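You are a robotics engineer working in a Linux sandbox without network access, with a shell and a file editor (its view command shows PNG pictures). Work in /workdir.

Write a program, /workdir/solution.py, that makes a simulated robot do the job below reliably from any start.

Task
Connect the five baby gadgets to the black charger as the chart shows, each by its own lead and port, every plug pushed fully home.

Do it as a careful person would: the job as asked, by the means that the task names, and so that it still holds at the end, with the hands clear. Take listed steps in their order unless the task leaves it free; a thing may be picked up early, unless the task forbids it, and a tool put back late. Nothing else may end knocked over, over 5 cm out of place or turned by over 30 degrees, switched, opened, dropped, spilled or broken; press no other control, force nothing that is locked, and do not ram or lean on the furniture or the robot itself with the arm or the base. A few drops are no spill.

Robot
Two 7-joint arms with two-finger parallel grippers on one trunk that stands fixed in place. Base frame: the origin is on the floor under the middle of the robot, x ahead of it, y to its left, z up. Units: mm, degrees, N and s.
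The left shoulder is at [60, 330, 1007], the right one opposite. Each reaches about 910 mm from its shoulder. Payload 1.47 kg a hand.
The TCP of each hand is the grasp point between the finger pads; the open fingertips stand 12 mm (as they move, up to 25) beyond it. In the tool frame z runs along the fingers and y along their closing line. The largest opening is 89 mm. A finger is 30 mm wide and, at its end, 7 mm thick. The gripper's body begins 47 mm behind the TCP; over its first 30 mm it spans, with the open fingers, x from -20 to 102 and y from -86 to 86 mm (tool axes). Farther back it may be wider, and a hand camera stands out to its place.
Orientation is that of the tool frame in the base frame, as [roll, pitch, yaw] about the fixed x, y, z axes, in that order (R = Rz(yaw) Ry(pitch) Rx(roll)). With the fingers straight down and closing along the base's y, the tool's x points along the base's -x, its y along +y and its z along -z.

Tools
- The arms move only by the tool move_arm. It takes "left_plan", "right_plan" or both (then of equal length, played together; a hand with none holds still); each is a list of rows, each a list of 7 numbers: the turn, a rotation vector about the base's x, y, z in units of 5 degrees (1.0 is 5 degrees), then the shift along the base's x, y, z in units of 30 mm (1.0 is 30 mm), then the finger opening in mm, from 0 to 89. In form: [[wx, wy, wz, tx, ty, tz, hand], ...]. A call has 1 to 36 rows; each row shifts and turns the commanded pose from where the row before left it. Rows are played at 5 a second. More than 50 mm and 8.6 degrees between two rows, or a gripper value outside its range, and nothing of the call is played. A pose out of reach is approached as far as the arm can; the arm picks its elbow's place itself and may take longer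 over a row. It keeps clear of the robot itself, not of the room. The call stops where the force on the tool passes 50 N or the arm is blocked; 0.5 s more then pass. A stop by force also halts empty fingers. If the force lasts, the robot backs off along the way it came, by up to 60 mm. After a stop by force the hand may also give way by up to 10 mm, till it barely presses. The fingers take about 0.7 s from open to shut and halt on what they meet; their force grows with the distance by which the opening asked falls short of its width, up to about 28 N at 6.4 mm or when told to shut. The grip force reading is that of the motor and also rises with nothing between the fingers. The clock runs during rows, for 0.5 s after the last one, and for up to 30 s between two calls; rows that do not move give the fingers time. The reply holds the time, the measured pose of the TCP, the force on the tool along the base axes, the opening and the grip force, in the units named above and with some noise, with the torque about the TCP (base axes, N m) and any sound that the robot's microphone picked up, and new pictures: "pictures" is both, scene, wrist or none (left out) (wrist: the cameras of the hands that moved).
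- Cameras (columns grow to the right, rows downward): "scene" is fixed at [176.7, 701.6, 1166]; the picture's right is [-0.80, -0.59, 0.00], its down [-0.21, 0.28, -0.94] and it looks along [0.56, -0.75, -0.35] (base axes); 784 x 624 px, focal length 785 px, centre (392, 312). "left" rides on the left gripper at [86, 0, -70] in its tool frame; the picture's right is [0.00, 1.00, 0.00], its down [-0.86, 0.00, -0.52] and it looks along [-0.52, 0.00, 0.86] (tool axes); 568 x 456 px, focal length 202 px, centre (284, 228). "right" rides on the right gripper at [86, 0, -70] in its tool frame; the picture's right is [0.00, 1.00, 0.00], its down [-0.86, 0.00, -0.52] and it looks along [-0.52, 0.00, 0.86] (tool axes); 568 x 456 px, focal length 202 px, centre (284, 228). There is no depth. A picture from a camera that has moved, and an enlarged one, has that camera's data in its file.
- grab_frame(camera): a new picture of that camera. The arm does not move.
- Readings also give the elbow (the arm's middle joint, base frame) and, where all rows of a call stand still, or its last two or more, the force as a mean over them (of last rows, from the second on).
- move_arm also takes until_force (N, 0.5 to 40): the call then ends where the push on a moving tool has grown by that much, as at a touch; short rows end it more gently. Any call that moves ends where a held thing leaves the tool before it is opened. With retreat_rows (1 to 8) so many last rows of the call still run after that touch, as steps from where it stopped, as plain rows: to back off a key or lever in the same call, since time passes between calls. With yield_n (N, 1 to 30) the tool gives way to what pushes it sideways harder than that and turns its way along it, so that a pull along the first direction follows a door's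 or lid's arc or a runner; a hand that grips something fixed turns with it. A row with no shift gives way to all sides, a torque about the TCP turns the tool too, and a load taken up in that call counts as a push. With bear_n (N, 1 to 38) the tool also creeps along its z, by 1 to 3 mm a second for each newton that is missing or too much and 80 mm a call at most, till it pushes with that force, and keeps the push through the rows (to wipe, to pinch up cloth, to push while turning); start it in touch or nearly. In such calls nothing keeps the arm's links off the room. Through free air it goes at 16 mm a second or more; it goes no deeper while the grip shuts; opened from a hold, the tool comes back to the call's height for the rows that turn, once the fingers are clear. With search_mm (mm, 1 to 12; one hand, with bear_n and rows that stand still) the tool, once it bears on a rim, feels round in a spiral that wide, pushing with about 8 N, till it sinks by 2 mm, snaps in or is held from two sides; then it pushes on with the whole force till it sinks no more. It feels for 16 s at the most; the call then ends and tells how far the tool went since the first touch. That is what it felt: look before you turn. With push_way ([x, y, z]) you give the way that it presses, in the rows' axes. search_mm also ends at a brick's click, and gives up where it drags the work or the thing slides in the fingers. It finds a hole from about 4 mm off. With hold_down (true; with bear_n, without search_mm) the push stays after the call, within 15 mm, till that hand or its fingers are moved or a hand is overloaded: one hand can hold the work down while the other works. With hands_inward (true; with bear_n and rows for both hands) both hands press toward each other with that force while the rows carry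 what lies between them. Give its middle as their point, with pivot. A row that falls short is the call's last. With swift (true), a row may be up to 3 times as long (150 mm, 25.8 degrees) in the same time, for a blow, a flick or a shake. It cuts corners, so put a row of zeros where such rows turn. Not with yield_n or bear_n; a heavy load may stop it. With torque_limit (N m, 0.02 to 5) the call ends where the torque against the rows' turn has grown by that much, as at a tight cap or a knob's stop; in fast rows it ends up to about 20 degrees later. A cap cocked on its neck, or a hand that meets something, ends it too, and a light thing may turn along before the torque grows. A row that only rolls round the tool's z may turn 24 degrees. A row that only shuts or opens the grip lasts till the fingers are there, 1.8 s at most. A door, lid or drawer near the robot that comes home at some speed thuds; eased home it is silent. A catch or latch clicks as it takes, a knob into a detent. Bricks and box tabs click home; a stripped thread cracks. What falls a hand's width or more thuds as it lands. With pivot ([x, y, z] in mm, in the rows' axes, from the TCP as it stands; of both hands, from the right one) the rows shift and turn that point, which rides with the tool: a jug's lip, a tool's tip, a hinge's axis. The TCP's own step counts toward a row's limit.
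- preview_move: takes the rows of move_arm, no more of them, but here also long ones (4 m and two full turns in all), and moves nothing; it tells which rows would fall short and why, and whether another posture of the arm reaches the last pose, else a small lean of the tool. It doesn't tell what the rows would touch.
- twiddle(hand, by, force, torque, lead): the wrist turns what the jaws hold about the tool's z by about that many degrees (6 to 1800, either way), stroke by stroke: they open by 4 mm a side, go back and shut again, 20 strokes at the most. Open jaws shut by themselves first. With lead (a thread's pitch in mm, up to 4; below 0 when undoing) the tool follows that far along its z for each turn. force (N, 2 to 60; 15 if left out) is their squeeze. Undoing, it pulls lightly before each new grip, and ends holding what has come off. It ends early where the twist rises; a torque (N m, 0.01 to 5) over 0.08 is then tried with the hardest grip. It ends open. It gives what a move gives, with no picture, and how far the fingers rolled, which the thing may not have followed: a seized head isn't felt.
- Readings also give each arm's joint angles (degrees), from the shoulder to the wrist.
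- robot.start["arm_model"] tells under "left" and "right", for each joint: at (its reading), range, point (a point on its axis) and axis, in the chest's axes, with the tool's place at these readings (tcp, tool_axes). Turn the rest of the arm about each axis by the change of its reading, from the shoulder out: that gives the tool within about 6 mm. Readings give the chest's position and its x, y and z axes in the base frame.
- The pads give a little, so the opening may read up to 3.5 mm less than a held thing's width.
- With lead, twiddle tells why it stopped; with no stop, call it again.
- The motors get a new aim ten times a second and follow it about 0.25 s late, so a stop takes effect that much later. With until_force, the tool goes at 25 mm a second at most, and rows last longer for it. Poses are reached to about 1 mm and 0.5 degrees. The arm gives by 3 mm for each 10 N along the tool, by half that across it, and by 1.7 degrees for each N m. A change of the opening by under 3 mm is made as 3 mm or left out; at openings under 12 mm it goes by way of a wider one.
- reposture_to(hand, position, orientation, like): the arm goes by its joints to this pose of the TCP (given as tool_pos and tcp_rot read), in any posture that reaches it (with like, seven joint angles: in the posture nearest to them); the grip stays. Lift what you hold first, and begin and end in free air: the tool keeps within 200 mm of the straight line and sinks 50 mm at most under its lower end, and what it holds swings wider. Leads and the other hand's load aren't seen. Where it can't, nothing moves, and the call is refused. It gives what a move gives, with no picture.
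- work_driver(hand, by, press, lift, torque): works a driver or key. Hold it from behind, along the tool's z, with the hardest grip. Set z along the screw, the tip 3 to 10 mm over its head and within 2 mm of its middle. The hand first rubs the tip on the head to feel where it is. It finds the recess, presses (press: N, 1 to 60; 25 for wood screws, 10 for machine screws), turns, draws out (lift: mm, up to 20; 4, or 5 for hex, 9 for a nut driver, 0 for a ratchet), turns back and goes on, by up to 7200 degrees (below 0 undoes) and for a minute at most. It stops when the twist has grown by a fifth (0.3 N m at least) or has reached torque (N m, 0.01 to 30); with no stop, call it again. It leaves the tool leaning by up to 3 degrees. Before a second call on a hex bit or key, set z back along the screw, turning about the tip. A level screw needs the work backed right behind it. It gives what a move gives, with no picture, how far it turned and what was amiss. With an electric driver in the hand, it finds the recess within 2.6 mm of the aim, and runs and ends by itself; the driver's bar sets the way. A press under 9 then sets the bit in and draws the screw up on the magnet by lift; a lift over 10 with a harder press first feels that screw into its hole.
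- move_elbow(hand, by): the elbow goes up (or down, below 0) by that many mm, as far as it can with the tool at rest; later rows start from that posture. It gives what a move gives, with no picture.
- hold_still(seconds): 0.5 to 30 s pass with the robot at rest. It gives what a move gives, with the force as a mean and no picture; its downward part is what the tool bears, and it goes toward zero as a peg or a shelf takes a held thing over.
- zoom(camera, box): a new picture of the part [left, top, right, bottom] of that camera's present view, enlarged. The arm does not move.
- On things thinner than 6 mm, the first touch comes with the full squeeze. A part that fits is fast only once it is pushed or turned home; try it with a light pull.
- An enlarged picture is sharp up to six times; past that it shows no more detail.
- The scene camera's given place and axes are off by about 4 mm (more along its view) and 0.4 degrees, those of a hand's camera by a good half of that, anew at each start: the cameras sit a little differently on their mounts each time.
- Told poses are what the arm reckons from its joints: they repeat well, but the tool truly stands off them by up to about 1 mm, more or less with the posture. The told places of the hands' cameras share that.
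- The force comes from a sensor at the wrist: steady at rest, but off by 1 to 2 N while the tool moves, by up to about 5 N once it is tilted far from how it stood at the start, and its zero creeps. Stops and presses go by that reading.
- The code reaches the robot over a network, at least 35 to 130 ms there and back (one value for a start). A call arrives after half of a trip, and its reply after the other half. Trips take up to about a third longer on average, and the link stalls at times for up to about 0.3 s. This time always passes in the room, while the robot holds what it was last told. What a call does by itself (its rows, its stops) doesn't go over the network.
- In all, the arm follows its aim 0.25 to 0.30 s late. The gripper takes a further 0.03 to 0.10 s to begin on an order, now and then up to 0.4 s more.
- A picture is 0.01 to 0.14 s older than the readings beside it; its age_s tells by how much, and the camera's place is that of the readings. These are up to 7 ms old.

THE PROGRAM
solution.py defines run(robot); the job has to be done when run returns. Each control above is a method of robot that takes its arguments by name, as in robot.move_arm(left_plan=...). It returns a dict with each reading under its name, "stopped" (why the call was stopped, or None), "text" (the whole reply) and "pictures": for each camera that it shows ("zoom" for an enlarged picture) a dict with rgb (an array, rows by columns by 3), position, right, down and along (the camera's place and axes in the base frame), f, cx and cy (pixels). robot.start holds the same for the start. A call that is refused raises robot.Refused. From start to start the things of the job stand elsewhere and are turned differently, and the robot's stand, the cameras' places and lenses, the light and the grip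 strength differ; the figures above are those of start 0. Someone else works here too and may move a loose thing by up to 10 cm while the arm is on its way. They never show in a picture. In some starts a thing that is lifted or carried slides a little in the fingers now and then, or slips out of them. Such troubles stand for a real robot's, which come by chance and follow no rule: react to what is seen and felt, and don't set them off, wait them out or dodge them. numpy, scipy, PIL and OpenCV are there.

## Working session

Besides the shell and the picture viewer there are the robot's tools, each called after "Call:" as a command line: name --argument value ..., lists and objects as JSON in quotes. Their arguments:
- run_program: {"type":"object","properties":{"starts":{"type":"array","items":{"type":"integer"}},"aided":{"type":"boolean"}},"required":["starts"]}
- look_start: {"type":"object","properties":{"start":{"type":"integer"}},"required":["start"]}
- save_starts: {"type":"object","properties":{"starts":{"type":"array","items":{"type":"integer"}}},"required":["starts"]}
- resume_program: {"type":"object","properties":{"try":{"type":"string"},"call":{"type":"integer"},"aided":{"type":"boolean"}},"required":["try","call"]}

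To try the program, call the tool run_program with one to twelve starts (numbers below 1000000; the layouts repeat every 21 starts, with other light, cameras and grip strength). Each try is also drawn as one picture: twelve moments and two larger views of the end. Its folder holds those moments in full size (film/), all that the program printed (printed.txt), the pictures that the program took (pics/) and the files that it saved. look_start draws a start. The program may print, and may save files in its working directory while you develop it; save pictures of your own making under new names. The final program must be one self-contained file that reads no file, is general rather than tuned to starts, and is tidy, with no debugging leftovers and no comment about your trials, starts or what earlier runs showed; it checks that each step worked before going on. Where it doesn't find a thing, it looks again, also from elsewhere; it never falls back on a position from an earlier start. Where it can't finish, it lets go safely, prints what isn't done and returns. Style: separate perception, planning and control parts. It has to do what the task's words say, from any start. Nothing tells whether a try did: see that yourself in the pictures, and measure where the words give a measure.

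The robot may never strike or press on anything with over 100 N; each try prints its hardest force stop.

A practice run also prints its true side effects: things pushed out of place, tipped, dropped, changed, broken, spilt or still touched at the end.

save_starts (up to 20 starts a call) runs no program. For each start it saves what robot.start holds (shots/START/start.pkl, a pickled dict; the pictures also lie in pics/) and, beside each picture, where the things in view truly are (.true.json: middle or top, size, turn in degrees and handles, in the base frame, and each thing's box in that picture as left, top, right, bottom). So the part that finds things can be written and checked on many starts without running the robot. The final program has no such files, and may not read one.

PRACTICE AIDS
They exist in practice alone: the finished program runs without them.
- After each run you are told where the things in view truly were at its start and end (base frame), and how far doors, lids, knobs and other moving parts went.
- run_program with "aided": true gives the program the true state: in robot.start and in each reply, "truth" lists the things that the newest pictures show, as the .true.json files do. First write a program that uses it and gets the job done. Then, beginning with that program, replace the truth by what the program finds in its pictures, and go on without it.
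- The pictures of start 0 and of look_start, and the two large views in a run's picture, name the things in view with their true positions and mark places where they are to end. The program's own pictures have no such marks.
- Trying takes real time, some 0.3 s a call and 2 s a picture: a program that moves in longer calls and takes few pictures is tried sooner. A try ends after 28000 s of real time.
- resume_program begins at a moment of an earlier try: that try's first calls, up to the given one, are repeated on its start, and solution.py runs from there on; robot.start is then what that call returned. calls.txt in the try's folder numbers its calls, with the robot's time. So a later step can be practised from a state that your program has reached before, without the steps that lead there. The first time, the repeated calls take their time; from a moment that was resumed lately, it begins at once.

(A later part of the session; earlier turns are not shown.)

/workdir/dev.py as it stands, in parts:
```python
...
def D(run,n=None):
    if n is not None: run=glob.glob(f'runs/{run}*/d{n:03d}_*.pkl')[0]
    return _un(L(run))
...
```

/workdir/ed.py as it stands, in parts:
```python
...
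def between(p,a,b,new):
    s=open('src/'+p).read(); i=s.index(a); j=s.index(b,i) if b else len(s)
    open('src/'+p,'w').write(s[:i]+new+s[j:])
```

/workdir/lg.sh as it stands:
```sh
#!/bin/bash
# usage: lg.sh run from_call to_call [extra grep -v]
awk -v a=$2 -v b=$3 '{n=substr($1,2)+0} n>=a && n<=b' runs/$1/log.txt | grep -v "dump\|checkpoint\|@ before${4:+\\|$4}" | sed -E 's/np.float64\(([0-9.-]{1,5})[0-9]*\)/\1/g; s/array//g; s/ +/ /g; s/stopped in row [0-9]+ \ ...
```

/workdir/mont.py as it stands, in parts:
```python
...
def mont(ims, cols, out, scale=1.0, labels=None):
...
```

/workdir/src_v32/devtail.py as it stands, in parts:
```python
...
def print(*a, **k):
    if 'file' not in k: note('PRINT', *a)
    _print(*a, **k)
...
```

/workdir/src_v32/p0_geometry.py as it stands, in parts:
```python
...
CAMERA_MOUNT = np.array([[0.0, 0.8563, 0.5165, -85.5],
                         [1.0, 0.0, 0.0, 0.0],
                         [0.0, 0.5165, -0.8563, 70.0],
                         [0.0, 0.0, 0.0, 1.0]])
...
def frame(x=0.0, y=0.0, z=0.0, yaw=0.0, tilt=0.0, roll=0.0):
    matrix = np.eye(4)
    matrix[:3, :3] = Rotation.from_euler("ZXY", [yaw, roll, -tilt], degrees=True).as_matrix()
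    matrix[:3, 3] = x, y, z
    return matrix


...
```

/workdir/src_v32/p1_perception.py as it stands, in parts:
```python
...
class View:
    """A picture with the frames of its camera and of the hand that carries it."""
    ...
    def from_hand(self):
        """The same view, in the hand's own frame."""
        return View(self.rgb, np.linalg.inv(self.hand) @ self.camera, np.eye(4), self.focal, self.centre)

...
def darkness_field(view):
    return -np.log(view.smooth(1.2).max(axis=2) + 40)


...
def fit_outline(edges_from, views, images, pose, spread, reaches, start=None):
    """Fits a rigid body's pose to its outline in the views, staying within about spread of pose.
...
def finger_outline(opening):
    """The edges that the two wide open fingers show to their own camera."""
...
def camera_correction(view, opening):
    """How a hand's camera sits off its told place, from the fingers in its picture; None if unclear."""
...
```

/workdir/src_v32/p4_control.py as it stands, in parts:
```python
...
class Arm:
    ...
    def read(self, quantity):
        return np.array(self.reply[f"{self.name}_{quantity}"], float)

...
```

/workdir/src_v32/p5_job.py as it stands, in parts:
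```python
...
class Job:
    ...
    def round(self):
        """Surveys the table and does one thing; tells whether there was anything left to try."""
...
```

Call:
run_program --starts '[68,76,79,81,71,64,63,66,73,82,77,83]'

```text
start 68: the program ran to its end; ended at 980 s after 680 calls; force stops 0; side effects: none; picture: runs/021_start68/film.png
truly, at the start (base frame, mm): yellow lead middle [600.0, 171.0, 743.0]; large yellow plug middle [645.0, 31.0, 746.0], turned -167.0 degrees; small yellow plug middle [553.0, 310.0, 746.0], turned 16.0 degrees; blue lead middle [597.0, 150.0, 745.0]; large blue plug middle [577.0, -61.0, 746.0], turned 175.0 degrees; small blue plug middle [615.0, 362.0, 746.0], turned -2.0 degrees; green lead middle [588.0, 53.0, 746.0]; large green plug middle [597.0, 265.0, 749.0], turned 62.0 degrees; small green plug middle [579.0, -158.0, 747.0], turned 89.0 degrees; red lead middle [601.0, -158.0, 743.0]; large red plug middle [639.0, -17.0, 746.0], turned -23.0 degrees; small red plug middle [581.0, -304.0, 746.0], turned 173.0 degrees; purple lead middle [519.0, -93.0, 743.0]; large purple plug middle [528.0, 129.0, 746.0], turned -2.0 degrees; small purple plug middle [509.0, -314.0, 746.0], turned 178.0 degrees; sound machine middle [709.0, 262.0, 781.0], turned -90.0 degrees
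truly, at the end (base frame, mm): yellow lead middle [596.0, 211.0, 767.0]; large yellow plug middle [674.0, 156.0, 777.0], turned -90.0 degrees; small yellow plug middle [673.0, 261.0, 777.0], turned -90.0 degrees; blue lead middle [583.0, 245.0, 757.0]; large blue plug middle [674.0, 118.0, 777.0], turned -90.0 degrees; small blue plug middle [675.0, 372.0, 777.0], turned -90.0 degrees; green lead middle [588.0, -56.0, 757.0]; large green plug middle [674.0, 80.0, 777.0], turned -90.0 degrees; small green plug middle [673.0, -193.0, 777.0], turned -90.0 degrees; red lead middle [599.0, -22.0, 768.0]; large red plug middle [674.0, 42.0, 777.0], turned -90.0 degrees; small red plug middle [675.0, -84.0, 777.0], turned -90.0 degrees; purple lead middle [590.0, -149.0, 760.0]; large purple plug middle [674.0, 4.0, 777.0], turned -90.0 degrees; small purple plug middle [673.0, -303.0, 777.0], turned -90.0 degrees; stroller fan middle [727.0, -193.0, 820.0], turned -90.0 degrees
yellow lead: the fingers came down on something
All ten plugs are home.

start 76: the program ran to its end; ended at 169 s after 200 calls; force stops 0; side effects: none; picture: runs/021_start76/film.png
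truly, at the start (base frame, mm): yellow lead middle [578.0, 171.0, 743.0]; large yellow plug middle [605.0, 26.0, 749.0], turned -168.0 degrees; small yellow plug middle [556.0, 315.0, 746.0], turned 5.0 degrees; blue lead middle [605.0, 16.0, 743.0]; large blue plug middle [600.0, -196.0, 746.0], turned 179.0 degrees; small blue plug middle [611.0, 229.0, 746.0], turned -1.0 degrees; green lead middle [576.0, -73.0, 744.0]; large green plug middle [619.0, 134.0, 747.0], turned -19.0 degrees; small green plug middle [557.0, -283.0, 746.0], turned 176.0 degrees; red lead middle [619.0, -225.0, 743.0]; large red plug middle [637.0, -78.0, 746.0], turned -7.0 degrees; small red plug middle [602.0, -372.0, 746.0], turned 173.0 degrees; purple lead middle [515.0, -133.0, 743.0]; large purple plug middle [516.0, 89.0, 746.0], turned 0.0 degrees; small purple plug middle [514.0, -355.0, 746.0], turned 180.0 degrees; milk warmer middle [712.0, -138.0, 806.0], turned -86.0 degrees
truly, at the end (base frame, mm): yellow lead middle [578.0, 171.0, 743.0]; large yellow plug middle [605.0, 26.0, 749.0], turned -168.0 degrees; small yellow plug middle [556.0, 315.0, 746.0], turned 5.0 degrees; blue lead middle [605.0, 16.0, 743.0]; large blue plug middle [600.0, -196.0, 746.0], turned 179.0 degrees; small blue plug middle [611.0, 229.0, 746.0], turned -1.0 degrees; green lead middle [576.0, -73.0, 744.0]; large green plug middle [619.0, 134.0, 747.0], turned -19.0 degrees; small green plug middle [557.0, -283.0, 746.0], turned 176.0 degrees; red lead middle [619.0, -225.0, 743.0]; large red plug middle [637.0, -78.0, 746.0], turned -7.0 degrees; small red plug middle [602.0, -372.0, 746.0], turned 173.0 degrees; purple lead middle [515.0, -133.0, 743.0]; large purple plug middle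 [516.0, 89.0, 746.0], turned 0.0 degrees; small purple plug middle [514.0, -355.0, 746.0], turned 180.0 degrees; milk warmer middle [712.0, -138.0, 806.0], turned -86.0 degrees
the leads or the fingers could not be made out
the leads or the fingers could not be made out
the leads or the fingers could not be made out
the leads or the fingers could not be made out
the leads or the fingers could not be made out
the leads or the fingers could not be made out
the leads or the fingers could not be made out
the leads or the fingers could not be made out
Not pushed home: all plugs

start 79: the program ran to its end; ended at 693 s after 497 calls; force stops 0; side effects: none; picture: runs/021_start79/film.png
truly, at the start (base frame, mm): yellow lead middle [630.0, 201.0, 743.0]; large yellow plug middle [625.0, 53.0, 746.0], turned 178.0 degrees; small yellow plug middle [635.0, 347.0, 746.0], turned -2.0 degrees; blue lead middle [577.0, 80.0, 743.0]; large blue plug middle [576.0, -132.0, 746.0], turned 176.0 degrees; small blue plug middle [564.0, 292.0, 746.0], turned 3.0 degrees; green lead middle [596.0, 9.0, 744.0]; large green plug middle [539.0, 211.0, 746.0], turned 27.0 degrees; small green plug middle [598.0, -199.0, 746.0], turned 172.0 degrees; red lead middle [633.0, -242.0, 743.0]; large red plug middle [628.0, -95.0, 746.0], turned 2.0 degrees; small red plug middle [637.0, -390.0, 746.0], turned -178.0 degrees; purple lead middle [522.0, -187.0, 743.0]; large purple plug middle [519.0, 36.0, 746.0], turned 1.0 degrees; small purple plug middle [525.0, -408.0, 746.0], turned -179.0 degrees; stroller fan middle [689.0, -234.0, 820.0], turned -89.0 degrees
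truly, at the end (base frame, mm): yellow lead middle [596.0, 158.0, 768.0]; large yellow plug middle [674.0, 105.0, 777.0], turned -89.0 degrees; small yellow plug middle [673.0, 205.0, 777.0], turned -90.0 degrees; blue lead middle [581.0, 191.0, 757.0]; large blue plug middle [674.0, 67.0, 777.0], turned -90.0 degrees; small blue plug middle [675.0, 315.0, 777.0], turned -90.0 degrees; green lead middle [585.0, -103.0, 758.0]; large green plug middle [674.0, 29.0, 777.0], turned -90.0 degrees; small green plug middle [673.0, -234.0, 777.0], turned -90.0 degrees; red lead middle [599.0, -73.0, 763.0]; large red plug middle [674.0, -9.0, 777.0], turned -90.0 degrees; small red plug middle [675.0, -133.0, 777.0], turned -90.0 degrees; purple lead middle [592.0, -203.0, 761.0]; large purple plug middle [674.0, -47.0, 777.0], turned -90.0 degrees; small purple plug middle [673.0, -360.0, 777.0], turned -91.0 degrees; stroller fan middle [727.0, -234.0, 820.0], turned -90.0 degrees
All ten plugs are home.

start 81: the program ran to its end; ended at 648 s after 516 calls; force stops 0; side effects: none; picture: runs/021_start81/film.png
truly, at the start (base frame, mm): yellow lead middle [648.0, 229.0, 743.0]; large yellow plug middle [646.0, 81.0, 746.0], turned 179.0 degrees; small yellow plug middle [650.0, 375.0, 746.0], turned -1.0 degrees; blue lead middle [607.0, 45.0, 744.0]; large blue plug middle [574.0, -164.0, 746.0], turned 171.0 degrees; small blue plug middle [606.0, 255.0, 746.0], turned 11.0 degrees; green lead middle [596.0, -48.0, 743.0]; large green plug middle [576.0, 162.0, 746.0], turned -2.0 degrees; small green plug middle [598.0, -257.0, 746.0], turned 172.0 degrees; red lead middle [601.0, -213.0, 743.0]; large red plug middle [636.0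, -70.0, 746.0], turned -13.0 degrees; small red plug middle [566.0, -357.0, 746.0], turned 166.0 degrees; purple lead middle [515.0, -133.0, 743.0]; large purple plug middle [512.0, 89.0, 746.0], turned 1.0 degrees; small purple plug middle [518.0, -355.0, 746.0], turned -179.0 degrees; milk warmer middle [713.0, -128.0, 806.0], turned -93.0 degrees
truly, at the end (base frame, mm): yellow lead middle [596.0, 159.0, 767.0]; large yellow plug middle [674.0, 107.0, 777.0], turned -89.0 degrees; small yellow plug middle [673.0, 202.0, 777.0], turned -90.0 degrees; blue lead middle [580.0, 193.0, 757.0]; large blue plug middle [674.0, 70.0, 777.0], turned -91.0 degrees; small blue plug middle [675.0, 314.0, 778.0], turned -90.0 degrees; green lead middle [587.0, -103.0, 757.0]; large green plug middle [674.0, 31.0, 777.0], turned -90.0 degrees; small green plug middle [673.0, -238.0, 777.0], turned -90.0 degrees; red lead middle [599.0, -69.0, 764.0]; large red plug middle [674.0, -6.0, 777.0], turned -90.0 degrees; small red plug middle [675.0, -128.0, 777.0], turned -90.0 degrees; purple lead middle [595.0, -206.0, 764.0]; large purple plug middle [674.0, -45.0, 778.0], turned -90.0 degrees; small purple plug middle [673.0, -368.0, 777.0], turned -90.0 degrees; stroller fan middle [727.0, -238.0, 820.0], turned -90.0 degrees
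All ten plugs are home.

start 71: the program ran to its end; ended at 715 s after 521 calls; force stops 0; side effects: none; picture: runs/021_start71/film.png
truly, at the start (base frame, mm): yellow lead middle [629.0, 159.0, 743.0]; large yellow plug middle [624.0, 11.0, 746.0], turned 178.0 degrees; small yellow plug middle [633.0, 305.0, 746.0], turned -2.0 degrees; blue lead middle [583.0, 26.0, 743.0]; large blue plug middle [600.0, -185.0, 746.0], turned -170.0 degrees; small blue plug middle [582.0, 239.0, 746.0], turned 2.0 degrees; green lead middle [599.0, -75.0, 743.0]; large green plug middle [619.0, 136.0, 746.0], turned -5.0 degrees; small green plug middle [581.0, -286.0, 746.0], turned 179.0 degrees; red lead middle [617.0, -212.0, 743.0]; large red plug middle [624.0, -64.0, 746.0], turned -3.0 degrees; small red plug middle [609.0, -359.0, 746.0], turned 177.0 degrees; purple lead middle [524.0, -110.0, 743.0]; large purple plug middle [523.0, 112.0, 746.0], turned 0.0 degrees; small purple plug middle [525.0, -331.0, 746.0], turned -180.0 degrees; sound machine middle [707.0, 206.0, 781.0], turned -84.0 degrees
truly, at the end (base frame, mm): yellow lead middle [596.0, 157.0, 768.0]; large yellow plug middle [674.0, 103.0, 777.0], turned -90.0 degrees; small yellow plug middle [673.0, 206.0, 777.0], turned -90.0 degrees; blue lead middle [582.0, 190.0, 757.0]; large blue plug middle [674.0, 65.0, 777.0], turned -90.0 degrees; small blue plug middle [675.0, 315.0, 777.0], turned -90.0 degrees; green lead middle [587.0, -107.0, 757.0]; large green plug middle [674.0, 27.0, 777.0], turned -90.0 degrees; small green plug middle [673.0, -243.0, 777.0], turned -90.0 degrees; red lead middle [600.0, -78.0, 764.0]; large red plug middle [674.0,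 -11.0, 777.0], turned -90.0 degrees; small red plug middle [675.0, -141.0, 778.0], turned -90.0 degrees; purple lead middle [589.0, -201.0, 762.0]; large purple plug middle [674.0, -49.0, 777.0], turned -91.0 degrees; small purple plug middle [673.0, -356.0, 777.0], turned -90.0 degrees; stroller fan middle [727.0, -243.0, 820.0], turned -90.0 degrees
All ten plugs are home.

start 64: the program ran to its end; ended at 745 s after 545 calls; force stops 0; side effects: none; picture: runs/021_start64/film.png
truly, at the start (base frame, mm): yellow lead middle [666.0, 238.0, 743.0]; large yellow plug middle [684.0, 91.0, 746.0], turned -173.0 degrees; small yellow plug middle [648.0, 383.0, 746.0], turned 7.0 degrees; blue lead middle [618.0, 68.0, 743.0]; large blue plug middle [646.0, -142.0, 746.0], turned -174.0 degrees; small blue plug middle [595.0, 278.0, 746.0], turned 0.0 degrees; green lead middle [613.0, 46.0, 744.0]; large green plug middle [632.0, 257.0, 746.0], turned -1.0 degrees; small green plug middle [592.0, -165.0, 746.0], turned 175.0 degrees; red lead middle [629.0, -106.0, 744.0]; large red plug middle [684.0, 28.0, 746.0], turned -33.0 degrees; small red plug middle [612.0, -251.0, 746.0], turned 179.0 degrees; purple lead middle [577.0, -116.0, 743.0]; large purple plug middle [577.0, 106.0, 746.0], turned 0.0 degrees; small purple plug middle [575.0, -337.0, 746.0], turned 180.0 degrees; sound machine middle [746.0, 244.0, 781.0], turned -95.0 degrees
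truly, at the end (base frame, mm): yellow lead middle [645.0, 202.0, 768.0]; large yellow plug middle [724.0, 151.0, 777.0], turned -90.0 degrees; small yellow plug middle [723.0, 245.0, 778.0], turned -91.0 degrees; blue lead middle [631.0, 234.0, 757.0]; large blue plug middle [724.0, 113.0, 777.0], turned -90.0 degrees; small blue plug middle [725.0, 359.0, 777.0], turned -90.0 degrees; green lead middle [637.0, -60.0, 759.0]; large green plug middle [724.0, 75.0, 778.0], turned -90.0 degrees; small green plug middle [723.0, -195.0, 777.0], turned -90.0 degrees; red lead middle [649.0, -24.0, 763.0]; large red plug middle [724.0, 37.0, 777.0], turned -91.0 degrees; small red plug middle [725.0, -84.0, 777.0], turned -90.0 degrees; purple lead middle [642.0, -159.0, 761.0]; large purple plug middle [724.0, -2.0, 777.0], turned -89.0 degrees; small purple plug middle [723.0, -316.0, 777.0], turned -91.0 degrees; stroller fan middle [777.0, -196.0, 820.0], turned -90.0 degrees
All ten plugs are home.

start 63: the program ran to its end; ended at 625 s after 485 calls; force stops 0; side effects: none; picture: runs/021_start63/film.png
truly, at the start (base frame, mm): yellow lead middle [674.0, 219.0, 743.0]; large yellow plug middle [679.0, 71.0, 746.0], turned -178.0 degrees; small yellow plug middle [669.0, 365.0, 746.0], turned 2.0 degrees; blue lead middle [623.0, 118.0, 743.0]; large blue plug middle [644.0, -93.0, 746.0], turned -173.0 degrees; small blue plug middle [596.0, 329.0, 746.0], turned 11.0 degrees; green lead middle [573.0, -4.0, 744.0]; large green plug middle [575.0, 207.0, 746.0], turned 7.0 degrees; small green plug middle [550.0, -214.0, 746.0], turned 174.0 degrees; red lead middle [655.0, -162.0, 743.0]; large red plug middle [679.0, -17.0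, 746.0], turned -9.0 degrees; small red plug middle [631.0, -308.0, 746.0], turned 171.0 degrees; purple lead middle [562.0, -75.0, 743.0]; large purple plug middle [559.0, 148.0, 746.0], turned 1.0 degrees; small purple plug middle [566.0, -296.0, 746.0], turned 180.0 degrees
truly, at the end (base frame, mm): yellow lead middle [645.0, 205.0, 767.0]; large yellow plug middle [724.0, 157.0, 777.0], turned -90.0 degrees; small yellow plug middle [723.0, 249.0, 777.0], turned -90.0 degrees; blue lead middle [629.0, 239.0, 757.0]; large blue plug middle [724.0, 119.0, 777.0], turned -91.0 degrees; small blue plug middle [725.0, 359.0, 777.0], turned -90.0 degrees; green lead middle [638.0, -56.0, 757.0]; large green plug middle [724.0, 81.0, 777.0], turned -90.0 degrees; small green plug middle [723.0, -193.0, 777.0], turned -90.0 degrees; red lead middle [649.0, -22.0, 764.0]; large red plug middle [724.0, 43.0, 777.0], turned -90.0 degrees; small red plug middle [725.0, -83.0, 777.0], turned -90.0 degrees; purple lead middle [640.0, -149.0, 762.0]; large purple plug middle [724.0, 5.0, 778.0], turned -90.0 degrees; small purple plug middle [723.0, -305.0, 777.0], turned -91.0 degrees; stroller fan middle [777.0, -193.0, 820.0], turned -90.0 degrees
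All ten plugs are home.

start 66: the program ran to its end; ended at 606 s after 486 calls; force stops 0; side effects: none; picture: runs/021_start66/film.png
truly, at the start (base frame, mm): yellow lead middle [624.0, 213.0, 743.0]; large yellow plug middle [643.0, 66.0, 746.0], turned -173.0 degrees; small yellow plug middle [606.0, 358.0, 746.0], turned 7.0 degrees; blue lead middle [608.0, 75.0, 743.0]; large blue plug middle [594.0, -137.0, 746.0], turned 176.0 degrees; small blue plug middle [634.0, 286.0, 746.0], turned -11.0 degrees; green lead middle [572.0, -2.0, 743.0]; large green plug middle [558.0, 210.0, 746.0], turned 4.0 degrees; small green plug middle [585.0, -212.0, 746.0], turned -176.0 degrees; red lead middle [620.0, -159.0, 743.0]; large red plug middle [635.0, -13.0, 746.0], turned -6.0 degrees; small red plug middle [605.0, -306.0, 746.0], turned 174.0 degrees; purple lead middle [531.0, -196.0, 743.0]; large purple plug middle [532.0, 26.0, 746.0], turned 0.0 degrees; small purple plug middle [529.0, -417.0, 746.0], turned 180.0 degrees; milk warmer middle [709.0, -141.0, 806.0], turned -89.0 degrees
truly, at the end (base frame, mm): yellow lead middle [596.0, 160.0, 769.0]; large yellow plug middle [674.0, 107.0, 777.0], turned -89.0 degrees; small yellow plug middle [673.0, 207.0, 778.0], turned -90.0 degrees; blue lead middle [581.0, 193.0, 757.0]; large blue plug middle [674.0, 70.0, 777.0], turned -90.0 degrees; small blue plug middle [675.0, 315.0, 778.0], turned -90.0 degrees; green lead middle [588.0, -105.0, 757.0]; large green plug middle [674.0, 31.0, 777.0], turned -90.0 degrees; small green plug middle [673.0, -242.0, 777.0], turned -90.0 degrees; red lead middle [600.0, -75.0, 764.0]; large red plug middle [674.0, -7.0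, 777.0], turned -90.0 degrees; small red plug middle [675.0, -141.0, 777.0], turned -90.0 degrees; purple lead middle [589.0, -198.0, 762.0]; large purple plug middle [674.0, -45.0, 777.0], turned -89.0 degrees; small purple plug middle [673.0, -352.0, 777.0], turned -90.0 degrees; stroller fan middle [727.0, -242.0, 820.0], turned -90.0 degrees
All ten plugs are home.

start 73: the program ran to its end; ended at 659 s after 503 calls; force stops 0; side effects: none; picture: runs/021_start73/film.png
truly, at the start (base frame, mm): yellow lead middle [619.0, 180.0, 743.0]; large yellow plug middle [638.0, 34.0, 746.0], turned -173.0 degrees; small yellow plug middle [600.0, 325.0, 746.0], turned 8.0 degrees; blue lead middle [604.0, 35.0, 743.0]; large blue plug middle [594.0, -177.0, 746.0], turned 176.0 degrees; small blue plug middle [620.0, 247.0, 746.0], turned -6.0 degrees; green lead middle [559.0, -25.0, 743.0]; large green plug middle [571.0, 187.0, 746.0], turned -3.0 degrees; small green plug middle [546.0, -236.0, 746.0], turned 178.0 degrees; red lead middle [629.0, -212.0, 743.0]; large red plug middle [640.0, -65.0, 746.0], turned -4.0 degrees; small red plug middle [618.0, -360.0, 746.0], turned 176.0 degrees; purple lead middle [564.0, -193.0, 743.0]; large purple plug middle [583.0, 29.0, 746.0], turned -6.0 degrees; small purple plug middle [539.0, -413.0, 746.0], turned 174.0 degrees; sound machine middle [702.0, 205.0, 781.0], turned -100.0 degrees
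truly, at the end (base frame, mm): yellow lead middle [596.0, 159.0, 767.0]; large yellow plug middle [674.0, 107.0, 777.0], turned -90.0 degrees; small yellow plug middle [673.0, 205.0, 777.0], turned -90.0 degrees; blue lead middle [582.0, 195.0, 757.0]; large blue plug middle [674.0, 69.0, 777.0], turned -90.0 degrees; small blue plug middle [675.0, 321.0, 777.0], turned -90.0 degrees; green lead middle [589.0, -104.0, 756.0]; large green plug middle [674.0, 31.0, 777.0], turned -89.0 degrees; small green plug middle [673.0, -241.0, 777.0], turned -90.0 degrees; red lead middle [600.0, -72.0, 764.0]; large red plug middle [674.0, -7.0, 777.0], turned -90.0 degrees; small red plug middle [675.0, -133.0, 777.0], turned -90.0 degrees; purple lead middle [588.0, -196.0, 761.0]; large purple plug middle [674.0, -45.0, 777.0], turned -89.0 degrees; small purple plug middle [673.0, -349.0, 777.0], turned -90.0 degrees; stroller fan middle [727.0, -241.0, 820.0], turned -90.0 degrees
All ten plugs are home.

start 82: the program ran to its end; ended at 648 s after 513 calls; force stops 0; side effects: none; picture: runs/021_start82/film.png
truly, at the start (base frame, mm): yellow lead middle [594.0, 155.0, 743.0]; large yellow plug middle [641.0, 15.0, 746.0], turned -162.0 degrees; small yellow plug middle [548.0, 294.0, 746.0], turned 18.0 degrees; blue lead middle [603.0, -10.0, 743.0]; large blue plug middle [601.0, -222.0, 746.0], turned 179.0 degrees; small blue plug middle [606.0, 202.0, 746.0], turned -3.0 degrees; green lead middle [562.0, -3.0, 743.0]; large green plug middle [560.0, 209.0, 746.0], turned 1.0 degrees; small green plug middle [565.0, -215.0, 746.0], turned -179.0 degrees; red lead middle [623.0, -217.0, 743.0]; large red plug middle [649.0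, -72.0, 746.0], turned -10.0 degrees; small red plug middle [591.0, -362.0, 746.0], turned 166.0 degrees; purple lead middle [518.0, -137.0, 743.0]; large purple plug middle [528.0, 85.0, 746.0], turned -3.0 degrees; small purple plug middle [507.0, -358.0, 746.0], turned 177.0 degrees
truly, at the end (base frame, mm): yellow lead middle [596.0, 157.0, 768.0]; large yellow plug middle [674.0, 108.0, 777.0], turned -89.0 degrees; small yellow plug middle [673.0, 202.0, 777.0], turned -90.0 degrees; blue lead middle [581.0, 193.0, 757.0]; large blue plug middle [674.0, 70.0, 777.0], turned -90.0 degrees; small blue plug middle [675.0, 317.0, 777.0], turned -90.0 degrees; green lead middle [589.0, -105.0, 757.0]; large green plug middle [674.0, 32.0, 777.0], turned -90.0 degrees; small green plug middle [673.0, -242.0, 778.0], turned -90.0 degrees; red lead middle [600.0, -72.0, 763.0]; large red plug middle [674.0, -6.0, 777.0], turned -90.0 degrees; small red plug middle [675.0, -133.0, 777.0], turned -90.0 degrees; purple lead middle [590.0, -198.0, 761.0]; large purple plug middle [674.0, -44.0, 778.0], turned -90.0 degrees; small purple plug middle [673.0, -353.0, 777.0], turned -91.0 degrees; stroller fan middle [727.0, -243.0, 820.0], turned -90.0 degrees
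red lead: there is no room for the fingers
All ten plugs are home.

start 77: the program ran to its end; ended at 665 s after 526 calls; force stops 0; side effects: none; picture: runs/021_start77/film.png
truly, at the start (base frame, mm): yellow lead middle [617.0, 323.0, 743.0]; large yellow plug middle [630.0, 176.0, 746.0], turned -175.0 degrees; small yellow plug middle [603.0, 469.0, 746.0], turned 5.0 degrees; blue lead middle [571.0, 141.0, 743.0]; large blue plug middle [589.0, -71.0, 748.0], turned -176.0 degrees; small blue plug middle [556.0, 353.0, 746.0], turned 4.0 degrees; green lead middle [562.0, 55.0, 743.0]; large green plug middle [533.0, 266.0, 746.0], turned 8.0 degrees; small green plug middle [589.0, -154.0, 746.0], turned -172.0 degrees; red lead middle [639.0, -132.0, 743.0]; large red plug middle [625.0, 14.0, 746.0], turned 6.0 degrees; small red plug middle [654.0, -279.0, 746.0], turned -174.0 degrees; purple lead middle [512.0, -49.0, 743.0]; large purple plug middle [517.0, 174.0, 746.0], turned -1.0 degrees; small purple plug middle [508.0, -270.0, 746.0], turned 179.0 degrees; stroller fan middle [688.0, -142.0, 820.0], turned -88.0 degrees
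truly, at the end (base frame, mm): yellow lead middle [595.0, 258.0, 767.0]; large yellow plug middle [674.0, 208.0, 777.0], turned -89.0 degrees; small yellow plug middle [673.0, 298.0, 777.0], turned -91.0 degrees; blue lead middle [578.0, 287.0, 757.0]; large blue plug middle [674.0, 170.0, 777.0], turned -90.0 degrees; small blue plug middle [675.0, 404.0, 777.0], turned -90.0 degrees; green lead middle [589.0, -4.0, 757.0]; large green plug middle [674.0, 132.0, 777.0], turned -90.0 degrees; small green plug middle [673.0, -142.0, 777.0], turned -90.0 degrees; red lead middle [600.0, 28.0, 764.0]; large red plug middle [674.0, 95.0, 777.0], turned -90.0 degrees; small red plug middle [675.0, -34.0, 777.0], turned -90.0 degrees; purple lead middle [590.0, -98.0, 763.0]; large purple plug middle [674.0, 57.0, 778.0], turned -90.0 degrees; small purple plug middle [673.0, -255.0, 777.0], turned -90.0 degrees; stroller fan middle [727.0, -142.0, 820.0], turned -90.0 degrees
All ten plugs are home.

start 83: the program ran to its end; ended at 609 s after 506 calls; force stops 0; side effects: none; picture: runs/021_start83/film.png
truly, at the start (base frame, mm): yellow lead middle [627.0, 159.0, 743.0]; large yellow plug middle [622.0, 12.0, 746.0], turned 178.0 degrees; small yellow plug middle [633.0, 305.0, 746.0], turned -2.0 degrees; blue lead middle [604.0, 1.0, 743.0]; large blue plug middle [596.0, -211.0, 746.0], turned 178.0 degrees; small blue plug middle [614.0, 214.0, 746.0], turned -2.0 degrees; green lead middle [564.0, -83.0, 743.0]; large green plug middle [566.0, 129.0, 746.0], turned -1.0 degrees; small green plug middle [562.0, -294.0, 746.0], turned 179.0 degrees; red lead middle [630.0, -224.0, 743.0]; large red plug middle [625.0, -76.0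, 746.0], turned 2.0 degrees; small red plug middle [635.0, -372.0, 746.0], turned -178.0 degrees; purple lead middle [528.0, -143.0, 743.0]; large purple plug middle [508.0, 79.0, 746.0], turned 5.0 degrees; small purple plug middle [547.0, -363.0, 746.0], turned -175.0 degrees; sound machine middle [726.0, 202.0, 781.0], turned -90.0 degrees
truly, at the end (base frame, mm): yellow lead middle [596.0, 158.0, 767.0]; large yellow plug middle [674.0, 107.0, 777.0], turned -90.0 degrees; small yellow plug middle [673.0, 202.0, 777.0], turned -90.0 degrees; blue lead middle [580.0, 192.0, 757.0]; large blue plug middle [674.0, 70.0, 777.0], turned -90.0 degrees; small blue plug middle [675.0, 313.0, 777.0], turned -90.0 degrees; green lead middle [586.0, -101.0, 757.0]; large green plug middle [674.0, 31.0, 777.0], turned -90.0 degrees; small green plug middle [673.0, -235.0, 777.0], turned -90.0 degrees; red lead middle [599.0, -72.0, 764.0]; large red plug middle [674.0, -7.0, 777.0], turned -90.0 degrees; small red plug middle [675.0, -132.0, 777.0], turned -90.0 degrees; purple lead middle [594.0, -205.0, 764.0]; large purple plug middle [674.0, -45.0, 777.0], turned -90.0 degrees; small purple plug middle [673.0, -366.0, 777.0], turned -91.0 degrees; stroller fan middle [727.0, -235.0, 820.0], turned -90.0 degrees
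All ten plugs are home.
```

```bash
cd /workdir; python ev.py 021 | sed 's/PRINT All ten plugs are home./HOME/'; ./lg.sh 021_start76 0 40 | cut -c1-120 | head -20; cat > t.py <<'E'
exec(open('dev.py').read())
fs=sorted(glob.glob('runs/021_start76/d*_cal.pkl'))[:3]+sorted(glob.glob('runs/021_start79/d*_cal.pkl'))[:1]
ims=[]
for f in fs:
    d=D(f); ims.append(np.ascontiguousarray(d['view'].rgb[...,::-1]))
mont(ims,2,'v/a.png',0.9,[f[9:22] for f in fs])
E
python t.py; sed -n 30,70p dev.py
```

```text
021_start63 625s | 58:Hg | 95:Sy ok | 134:Ly ok | 172:Sb ok | 213:Lb ok | 252:Lr ok | 293:Sr ok | 334:Lg ok | 374:Sg ok | 410:Sp ok | 447:Lp ok HOME
021_start64 745s | 58:Hg | 95:Ly ok | 133:Sy ok | 172:Sb ok | 209:Hr | 247:Lb ok | 285:Lr ok | 325:Sr LAY | 351:Sr ok | 390:Sp ok | 428:Lp ok | 467:Lg ok | 508:Sg ok HOME
021_start66 605s | 58:Hb | 95:Sr ok | 137:Lr ok | 178:Sg ok | 216:Lg ok | 255:Ly ok | 294:Sy ok | 331:Sp ok | 370:Lp ok | 411:Lb ok | 449:Sb ok HOME
021_start68 979s | 68:Hr | 104:Hb | 140:Hg | 177:Sy ok | 216:Ly ONTOP | 234:Dy | 255:Ly ok | 296:Sb ok | 337:Lb ok | 379:Lg ROLL | 409:Lg ok | 450:Sg ok | 488:Sp ok | 527:Lp ok | 575:Srm LAY | 601:Sr ok | 642:Lr ok HOME
021_start71 714s | 58:Hb | 94:Hy | 132:Lr ok | 172:Sr ok | 212:Sg ok | 249:Lg ok | 288:Ly ok | 328:Sy ok | 368:Lb ok | 407:Sb ok | 445:Sp ok | 483:Lp ok HOME
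021_start73 658s | 58:Hb | 95:Dy | 116:Lr ok | 156:Sr ok | 196:Sg ok | 235:Lg ok | 274:Lp ok | 312:Sp ok | 350:Ly ok | 387:Sy ok | 427:Lb ok | 464:Sb ok HOME
021_start76 168s PRINT the leads or the fingers PRINT the leads or the fingers PRINT the leads or the fingers PRINT the leads or the fingers PRINT the leads or the fingers PRINT the leads or the fingers PRINT the leads or the fingers PRINT the leads or the fingers all plugs
021_start77 664s | 70:Hg | 107:Ly ok | 145:Sy ok | 183:Sb ok | 224:Lb ok | 265:Lr ok | 307:Sr ok | 349:Lg ok | 388:Sg ok | 425:Sp ok | 463:Lp f f f ok HOME
021_start79 692s | 70:Hg | 109:Ly ok | 149:Sy ok | 187:Sb ok | 227:Lb ok | 268:Lr ok | 307:Sr ok | 347:Lp ok | 385:Sp ok | 423:Sg ok | 459:Lg ok HOME
021_start81 648s | 58:Hb | 94:Hg | 132:Lr ok | 171:Sr ok | 210:Sg ok | 246:Lg ok | 284:Ly ok | 323:Sy ok | 361:Lb ok | 401:Sb ok | 440:Sp ok | 478:Lp ok HOME
021_start82 648s | 58:Hg | 95:Sb ok | 136:Lb ok | 177:Ly ok | 215:Sy ok there is no room for the finge | 257:Dr | 279:Lr ok | 318:Sr ok | 359:Lg ok | 398:Sg ok | 437:Sp ok | 475:Lp ok HOME
021_start83 609s | 59:Hb | 96:Dg | 118:Ly ok | 156:Sy ok | 195:Lr ok | 233:Sr ok | 273:Sg ok | 311:Lg ok | 350:Lb ok | 389:Sb ok | 428:Sp ok | 467:Lp ok HOME
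[1 2s] reposture left [2.8 23.7 11.8 79.1 0.1 97.1 -165.6] 1.6
[2 4s] reposture right [-1.4 24.1 17.3 79.1 -1.6 97.2 -164.4] 4.0
[4 5s] correction left None
[5 5s] correction right [-3.2 -0.2 1.7 0. -0. -0. ]
[7 5s] table 738.8
[8 7s] reposture left [6.6 18.4 14.6 86.8 2.4 93.9 -159. ] 7.0
[9 8s] reposture right [2.2 19. 20. 86.5 1. 94.1 -157.9] 8.0
[11 9s] correction left None
[13 9s] table 737.1
[14 11s] reposture left [-15.9 35. 34.1 66.5 -13.6 103.2 -164.7] 10.9
[15 13s] reposture right [-16.1 34.5 34.2 67.2 -13.4 102.7 -164.4] 13.0
[17 15s] correction left None
[19 15s] table 739.29
[20 18s] reposture left [7.1 32.9 22.3 67.1 -2.6 100.1 -151.8] 17.5
[21 20s] reposture right [6.7 32.6 23. 67.6 -2.9 99.7 -151.8] 19.6
[23 22s] correction left None
[25 22s] table 737.59
[25 22s] PRINT the leads or the fingers could not be made out
[26 23s] reposture left [-3.7 24.4 20.4 79. -2.8 97.3 -163.3] 23.4
[27 25s] reposture right [-4.1 24.2 21.1 79.4 -2.9 97. -163.2] 25.3
        return d
    return o
def D(run,n=None):
    if n is not None: run=glob.glob(f'runs/{run}*/d{n:03d}_*.pkl')[0]
    return _un(L(run))
def up(v,gamma=1):
    im=v.rgb[::-1,::-1,::-1].copy()
    return im if gamma==1 else (255*(im/255.)**gamma).astype(np.uint8)
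def overlay(v,edges,pose,col=(255,255,255),im=None):
    im=up(v,0.75) if im is None else im
    B=frame(*pose); P=edges(transform(np.linalg.inv(B),v.eye))[0]
    for u in PICTURE_SIZE-v.project(transform(B,P))-0.5: cv2.circle(im,tuple(np.round(u*16).astype(int)),14,col,-1,cv2.LINE_AA,4)
    return im
```

View /workdir/v/a.png

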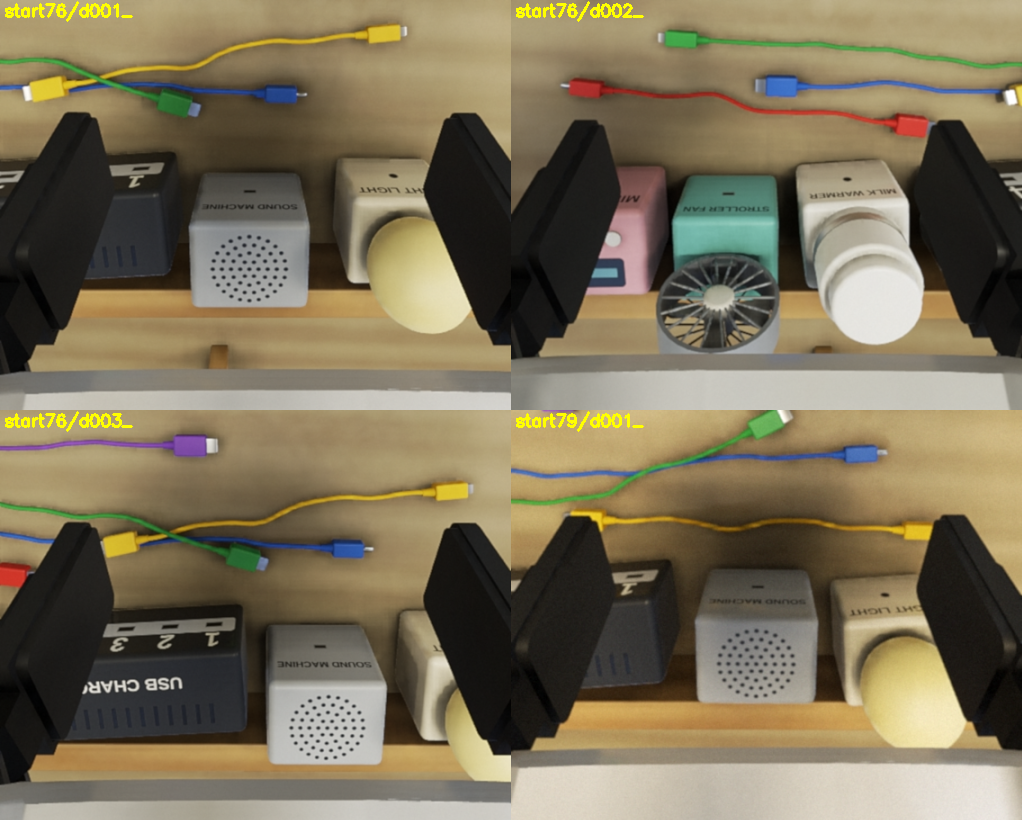

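```bash
cd /workdir; cat > t.py <<'E'
exec(open('dev.py').read())
def fits(view,opening,starts,reaches=(3,2,1,0.8),spread=(4,3,4,0.2,0.05,0.2)):
    view=view.from_hand(); image=darkness_field(view)
    return [(s,*fit_outline(finger_outline(opening),[view],[image],np.zeros(6),spread,reaches,start=np.array([*s,0,0,0.0]))) for s in starts]
for f in sorted(glob.glob('runs/021_start76/d*_cal.pkl'))[0:4:2]:
    d=D(f); v=d['view']; v=View(v.rgb,v.hand@CAMERA_MOUNT,v.hand,v.focal,v.centre); print(d['op'],v.focal)
    r=sorted(fits(v,float(d['op']),list(product((0,-5,5),(0,-4,4),(0,-5,5)))),key=lambda x:-x[2])
    for x in r[:4]: print(x[0],x[1],round(x[2],2))
    print([round(x[2],2) for x in r])
import re
C=[]
for f in glob.glob('runs/0[12]*/log.txt'):
    for l in open(f):
        m=re.search(r'correction \w+ \[(.*)\]',l)
        if m: C.append([float(x) for x in m.group(1).split()])
C=np.unique(np.array(C),axis=0); print(len(C),C.std(0),C.min(0),C.max(0))
E
python t.py
```

```text
88.8 454.3
(5, 0, 0) [-2.72  3.91  2.19 -0.04  0.    0.03] 0.88
(5, 0, 5) [-2.71  3.91  2.17 -0.04  0.    0.03] 0.87
(-5, 4, 0) [-2.72  3.91  2.16 -0.04  0.    0.03] 0.87
(-5, 4, 5) [-2.75  3.91  2.19 -0.04  0.    0.03] 0.87
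[0.88, 0.87, 0.87, 0.87, 0.87, 0.87, 0.87, 0.87, 0.79, 0.48, 0.47, 0.45, 0.34, 0.34, 0.33, 0.33, 0.32, 0.3, 0.29, 0.28, 0.27, 0.22, 0.21, 0.21, 0.2, 0.19, 0.18]
88.8 454.3
(0, 4, -5) [-2.75  3.89  2.2  -0.04  0.    0.03] 0.9
(5, 0, -5) [-2.72  3.89  2.2  -0.05  0.    0.04] 0.89
(-5, 4, 0) [-2.75  3.91  2.22 -0.05  0.    0.04] 0.89
(-5, 4, 5) [-2.74  3.9   2.21 -0.04  0.    0.03] 0.89
[0.9, 0.89, 0.89, 0.89, 0.89, 0.89, 0.89, 0.88, 0.54, 0.54, 0.53, 0.37, 0.37, 0.37, 0.36, 0.35, 0.35, 0.35, 0.34, 0.29, 0.28, 0.27, 0.23, 0.2, 0.2, 0.18, 0.16]
92 [2.19 1.47 2.66 0.07 0.   0.07] [-5.  -3.5 -6.1 -0.2 -0.  -0.1] [ 5.4  4.4  6.4  0.1 -0.   0.2]
```

```bash
cd /workdir; cat > e.py <<'E'
from ed import *
between('p1_perception.py','''    fits = [fit_outline(finger_outline(opening)''',None,'''    fits = []
    for start in sorted(product((0, 5, -5), (0, 3, -3, 6, -6), (0, 4, -4, 8, -8)), key=np.linalg.norm):
        fits.append(fit_outline(finger_outline(opening), [view], [image], np.zeros(6), (4, 3, 4, 0.2, 0.05, 0.2),
                                (3, 2, 1, 0.8), start=np.array([*start, 0, 0, 0.0])))
        if fits[-1][1] > 0.85:
            break
    pose, support = max(fits, key=lambda fit: fit[1])
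    note("  fingers", len(fits), support)  #DEV
    return np.linalg.inv(frame(*pose)) if support > 0.66 else None


''')
E
python e.py; cat > t.py <<'E'
exec(open('dev.py').read())
out=[]
def note(*a): out.append((a[1],round(a[2],2)))
for r in sorted(glob.glob('runs/01[458]_*')+glob.glob('runs/021_*')):
  for f in sorted(glob.glob(r+'/d*_cal.pkl'))[:2]:
    d=D(f); v=d['view']; v=View(v.rgb,v.hand@CAMERA_MOUNT,v.hand,v.focal,v.centre); camera_correction(v,float(d['op']))
print(sorted(out,key=lambda x:x[1])[:25], len(out))
E
python t.py; df -h /workdir | tail -1; du -sh shots runs
```

```text
[(75, 0.78), (75, 0.8), (75, 0.8), (75, 0.8), (75, 0.8), (75, 0.81), (75, 0.81), (75, 0.81), (75, 0.82), (75, 0.83), (75, 0.84), (75, 0.85), (1, 0.85), (5, 0.85), (54, 0.85), (2, 0.85), (75, 0.85), (4, 0.85), (20, 0.85), (6, 0.85), (53, 0.85), (3, 0.85), (18, 0.86), (1, 0.86), (1, 0.86)] 84
/dev/vda        252G  6.5G   75G   8% /
176M	shots
4.9G	runs
```

Call:
save_starts --starts '[200,201,202,203,204,205,206,207,208,209,210,211,212,213,214,215,216,217,218,219]'

```text
shots/200: start.pkl, pics/000_scene.true.json, pics/000_right.true.json, pics/000_left.true.json
shots/201: start.pkl, pics/000_scene.true.json, pics/000_right.true.json, pics/000_left.true.json
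shots/202: start.pkl, pics/000_scene.true.json, pics/000_right.true.json, pics/000_left.true.json
shots/203: start.pkl, pics/000_scene.true.json, pics/000_right.true.json, pics/000_left.true.json
shots/204: start.pkl, pics/000_scene.true.json, pics/000_right.true.json, pics/000_left.true.json
shots/205: start.pkl, pics/000_scene.true.json, pics/000_right.true.json, pics/000_left.true.json
shots/206: start.pkl, pics/000_scene.true.json, pics/000_right.true.json, pics/000_left.true.json
shots/207: start.pkl, pics/000_scene.true.json, pics/000_right.true.json, pics/000_left.true.json
shots/208: start.pkl, pics/000_scene.true.json, pics/000_right.true.json, pics/000_left.true.json
shots/209: start.pkl, pics/000_scene.true.json, pics/000_right.true.json, pics/000_left.true.json
shots/210: start.pkl, pics/000_scene.true.json, pics/000_right.true.json, pics/000_left.true.json
shots/211: start.pkl, pics/000_scene.true.json, pics/000_right.true.json, pics/000_left.true.json
shots/212: start.pkl, pics/000_scene.true.json, pics/000_right.true.json, pics/000_left.true.json
shots/213: start.pkl, pics/000_scene.true.json, pics/000_right.true.json, pics/000_left.true.json
shots/214: start.pkl, pics/000_scene.true.json, pics/000_right.true.json, pics/000_left.true.json
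shots/215: start.pkl, pics/000_scene.true.json, pics/000_right.true.json, pics/000_left.true.json
shots/216: start.pkl, pics/000_scene.true.json, pics/000_right.true.json, pics/000_left.true.json
shots/217: start.pkl, pics/000_scene.true.json, pics/000_right.true.json, pics/000_left.true.json
shots/218: start.pkl, pics/000_scene.true.json, pics/000_right.true.json, pics/000_left.true.json
shots/219: start.pkl, pics/000_scene.true.json, pics/000_right.true.json, pics/000_left.true.json
```

Call:
save_starts --starts '[220,221,222,223,224,225,226,227,228,229,230,231,232,233,234,235,236,237,238,239]'

```text
shots/220: start.pkl, pics/000_scene.true.json, pics/000_right.true.json, pics/000_left.true.json
shots/221: start.pkl, pics/000_scene.true.json, pics/000_right.true.json, pics/000_left.true.json
shots/222: start.pkl, pics/000_scene.true.json, pics/000_right.true.json, pics/000_left.true.json
shots/223: start.pkl, pics/000_scene.true.json, pics/000_right.true.json, pics/000_left.true.json
shots/224: start.pkl, pics/000_scene.true.json, pics/000_right.true.json, pics/000_left.true.json
shots/225: start.pkl, pics/000_scene.true.json, pics/000_right.true.json, pics/000_left.true.json
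shots/226: start.pkl, pics/000_scene.true.json, pics/000_right.true.json, pics/000_left.true.json
shots/227: start.pkl, pics/000_scene.true.json, pics/000_right.true.json, pics/000_left.true.json
shots/228: start.pkl, pics/000_scene.true.json, pics/000_right.true.json, pics/000_left.true.json
shots/229: start.pkl, pics/000_scene.true.json, pics/000_right.true.json, pics/000_left.true.json
shots/230: start.pkl, pics/000_scene.true.json, pics/000_right.true.json, pics/000_left.true.json
shots/231: start.pkl, pics/000_scene.true.json, pics/000_right.true.json, pics/000_left.true.json
shots/232: start.pkl, pics/000_scene.true.json, pics/000_right.true.json, pics/000_left.true.json
shots/233: start.pkl, pics/000_scene.true.json, pics/000_right.true.json, pics/000_left.true.json
shots/234: start.pkl, pics/000_scene.true.json, pics/000_right.true.json, pics/000_left.true.json
shots/235: start.pkl, pics/000_scene.true.json, pics/000_right.true.json, pics/000_left.true.json
shots/236: start.pkl, pics/000_scene.true.json, pics/000_right.true.json, pics/000_left.true.json
shots/237: start.pkl, pics/000_scene.true.json, pics/000_right.true.json, pics/000_left.true.json
shots/238: start.pkl, pics/000_scene.true.json, pics/000_right.true.json, pics/000_left.true.json
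shots/239: start.pkl, pics/000_scene.true.json, pics/000_right.true.json, pics/000_left.true.json
```

Call:
save_starts --starts '[240,241,242,243,244,245,246,247,248,249,250,251,252,253,254,255,256,257,258,259]'

```text
shots/240: start.pkl, pics/000_scene.true.json, pics/000_right.true.json, pics/000_left.true.json
shots/241: start.pkl, pics/000_scene.true.json, pics/000_right.true.json, pics/000_left.true.json
shots/242: start.pkl, pics/000_scene.true.json, pics/000_right.true.json, pics/000_left.true.json
shots/243: start.pkl, pics/000_scene.true.json, pics/000_right.true.json, pics/000_left.true.json
shots/244: start.pkl, pics/000_scene.true.json, pics/000_right.true.json, pics/000_left.true.json
shots/245: start.pkl, pics/000_scene.true.json, pics/000_right.true.json, pics/000_left.true.json
shots/246: start.pkl, pics/000_scene.true.json, pics/000_right.true.json, pics/000_left.true.json
shots/247: start.pkl, pics/000_scene.true.json, pics/000_right.true.json, pics/000_left.true.json
shots/248: start.pkl, pics/000_scene.true.json, pics/000_right.true.json, pics/000_left.true.json
shots/249: start.pkl, pics/000_scene.true.json, pics/000_right.true.json, pics/000_left.true.json
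shots/250: start.pkl, pics/000_scene.true.json, pics/000_right.true.json, pics/000_left.true.json
shots/251: start.pkl, pics/000_scene.true.json, pics/000_right.true.json, pics/000_left.true.json
shots/252: start.pkl, pics/000_scene.true.json, pics/000_right.true.json, pics/000_left.true.json
shots/253: start.pkl, pics/000_scene.true.json, pics/000_right.true.json, pics/000_left.true.json
shots/254: start.pkl, pics/000_scene.true.json, pics/000_right.true.json, pics/000_left.true.json
shots/255: start.pkl, pics/000_scene.true.json, pics/000_right.true.json, pics/000_left.true.json
shots/256: start.pkl, pics/000_scene.true.json, pics/000_right.true.json, pics/000_left.true.json
shots/257: start.pkl, pics/000_scene.true.json, pics/000_right.true.json, pics/000_left.true.json
shots/258: start.pkl, pics/000_scene.true.json, pics/000_right.true.json, pics/000_left.true.json
shots/259: start.pkl, pics/000_scene.true.json, pics/000_right.true.json, pics/000_left.true.json
```

Call:
save_starts --starts '[260,261,262,263,264,265,266,267,268,269,270,271,272,273,274,275,276,277,278,279]'

```text
shots/260: start.pkl, pics/000_scene.true.json, pics/000_right.true.json, pics/000_left.true.json
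shots/261: start.pkl, pics/000_scene.true.json, pics/000_right.true.json, pics/000_left.true.json
shots/262: start.pkl, pics/000_scene.true.json, pics/000_right.true.json, pics/000_left.true.json
shots/263: start.pkl, pics/000_scene.true.json, pics/000_right.true.json, pics/000_left.true.json
shots/264: start.pkl, pics/000_scene.true.json, pics/000_right.true.json, pics/000_left.true.json
shots/265: start.pkl, pics/000_scene.true.json, pics/000_right.true.json, pics/000_left.true.json
shots/266: start.pkl, pics/000_scene.true.json, pics/000_right.true.json, pics/000_left.true.json
shots/267: start.pkl, pics/000_scene.true.json, pics/000_right.true.json, pics/000_left.true.json
shots/268: start.pkl, pics/000_scene.true.json, pics/000_right.true.json, pics/000_left.true.json
shots/269: start.pkl, pics/000_scene.true.json, pics/000_right.true.json, pics/000_left.true.json
shots/270: start.pkl, pics/000_scene.true.json, pics/000_right.true.json, pics/000_left.true.json
shots/271: start.pkl, pics/000_scene.true.json, pics/000_right.true.json, pics/000_left.true.json
shots/272: start.pkl, pics/000_scene.true.json, pics/000_right.true.json, pics/000_left.true.json
shots/273: start.pkl, pics/000_scene.true.json, pics/000_right.true.json, pics/000_left.true.json
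shots/274: start.pkl, pics/000_scene.true.json, pics/000_right.true.json, pics/000_left.true.json
shots/275: start.pkl, pics/000_scene.true.json, pics/000_right.true.json, pics/000_left.true.json
shots/276: start.pkl, pics/000_scene.true.json, pics/000_right.true.json, pics/000_left.true.json
shots/277: start.pkl, pics/000_scene.true.json, pics/000_right.true.json, pics/000_left.true.json
shots/278: start.pkl, pics/000_scene.true.json, pics/000_right.true.json, pics/000_left.true.json
shots/279: start.pkl, pics/000_scene.true.json, pics/000_right.true.json, pics/000_left.true.json
```

Call:
save_starts --starts '[280,281,282,283,284,285,286,287,288,289,290,291,292,293,294,295,296,297,298,299]'

```text
shots/280: start.pkl, pics/000_scene.true.json, pics/000_right.true.json, pics/000_left.true.json
shots/281: start.pkl, pics/000_scene.true.json, pics/000_right.true.json, pics/000_left.true.json
shots/282: start.pkl, pics/000_scene.true.json, pics/000_right.true.json, pics/000_left.true.json
shots/283: start.pkl, pics/000_scene.true.json, pics/000_right.true.json, pics/000_left.true.json
shots/284: start.pkl, pics/000_scene.true.json, pics/000_right.true.json, pics/000_left.true.json
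shots/285: start.pkl, pics/000_scene.true.json, pics/000_right.true.json, pics/000_left.true.json
shots/286: start.pkl, pics/000_scene.true.json, pics/000_right.true.json, pics/000_left.true.json
shots/287: start.pkl, pics/000_scene.true.json, pics/000_right.true.json, pics/000_left.true.json
shots/288: start.pkl, pics/000_scene.true.json, pics/000_right.true.json, pics/000_left.true.json
shots/289: start.pkl, pics/000_scene.true.json, pics/000_right.true.json, pics/000_left.true.json
shots/290: start.pkl, pics/000_scene.true.json, pics/000_right.true.json, pics/000_left.true.json
shots/291: start.pkl, pics/000_scene.true.json, pics/000_right.true.json, pics/000_left.true.json
shots/292: start.pkl, pics/000_scene.true.json, pics/000_right.true.json, pics/000_left.true.json
shots/293: start.pkl, pics/000_scene.true.json, pics/000_right.true.json, pics/000_left.true.json
shots/294: start.pkl, pics/000_scene.true.json, pics/000_right.true.json, pics/000_left.true.json
shots/295: start.pkl, pics/000_scene.true.json, pics/000_right.true.json, pics/000_left.true.json
shots/296: start.pkl, pics/000_scene.true.json, pics/000_right.true.json, pics/000_left.true.json
shots/297: start.pkl, pics/000_scene.true.json, pics/000_right.true.json, pics/000_left.true.json
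shots/298: start.pkl, pics/000_scene.true.json, pics/000_right.true.json, pics/000_left.true.json
shots/299: start.pkl, pics/000_scene.true.json, pics/000_right.true.json, pics/000_left.true.json
```

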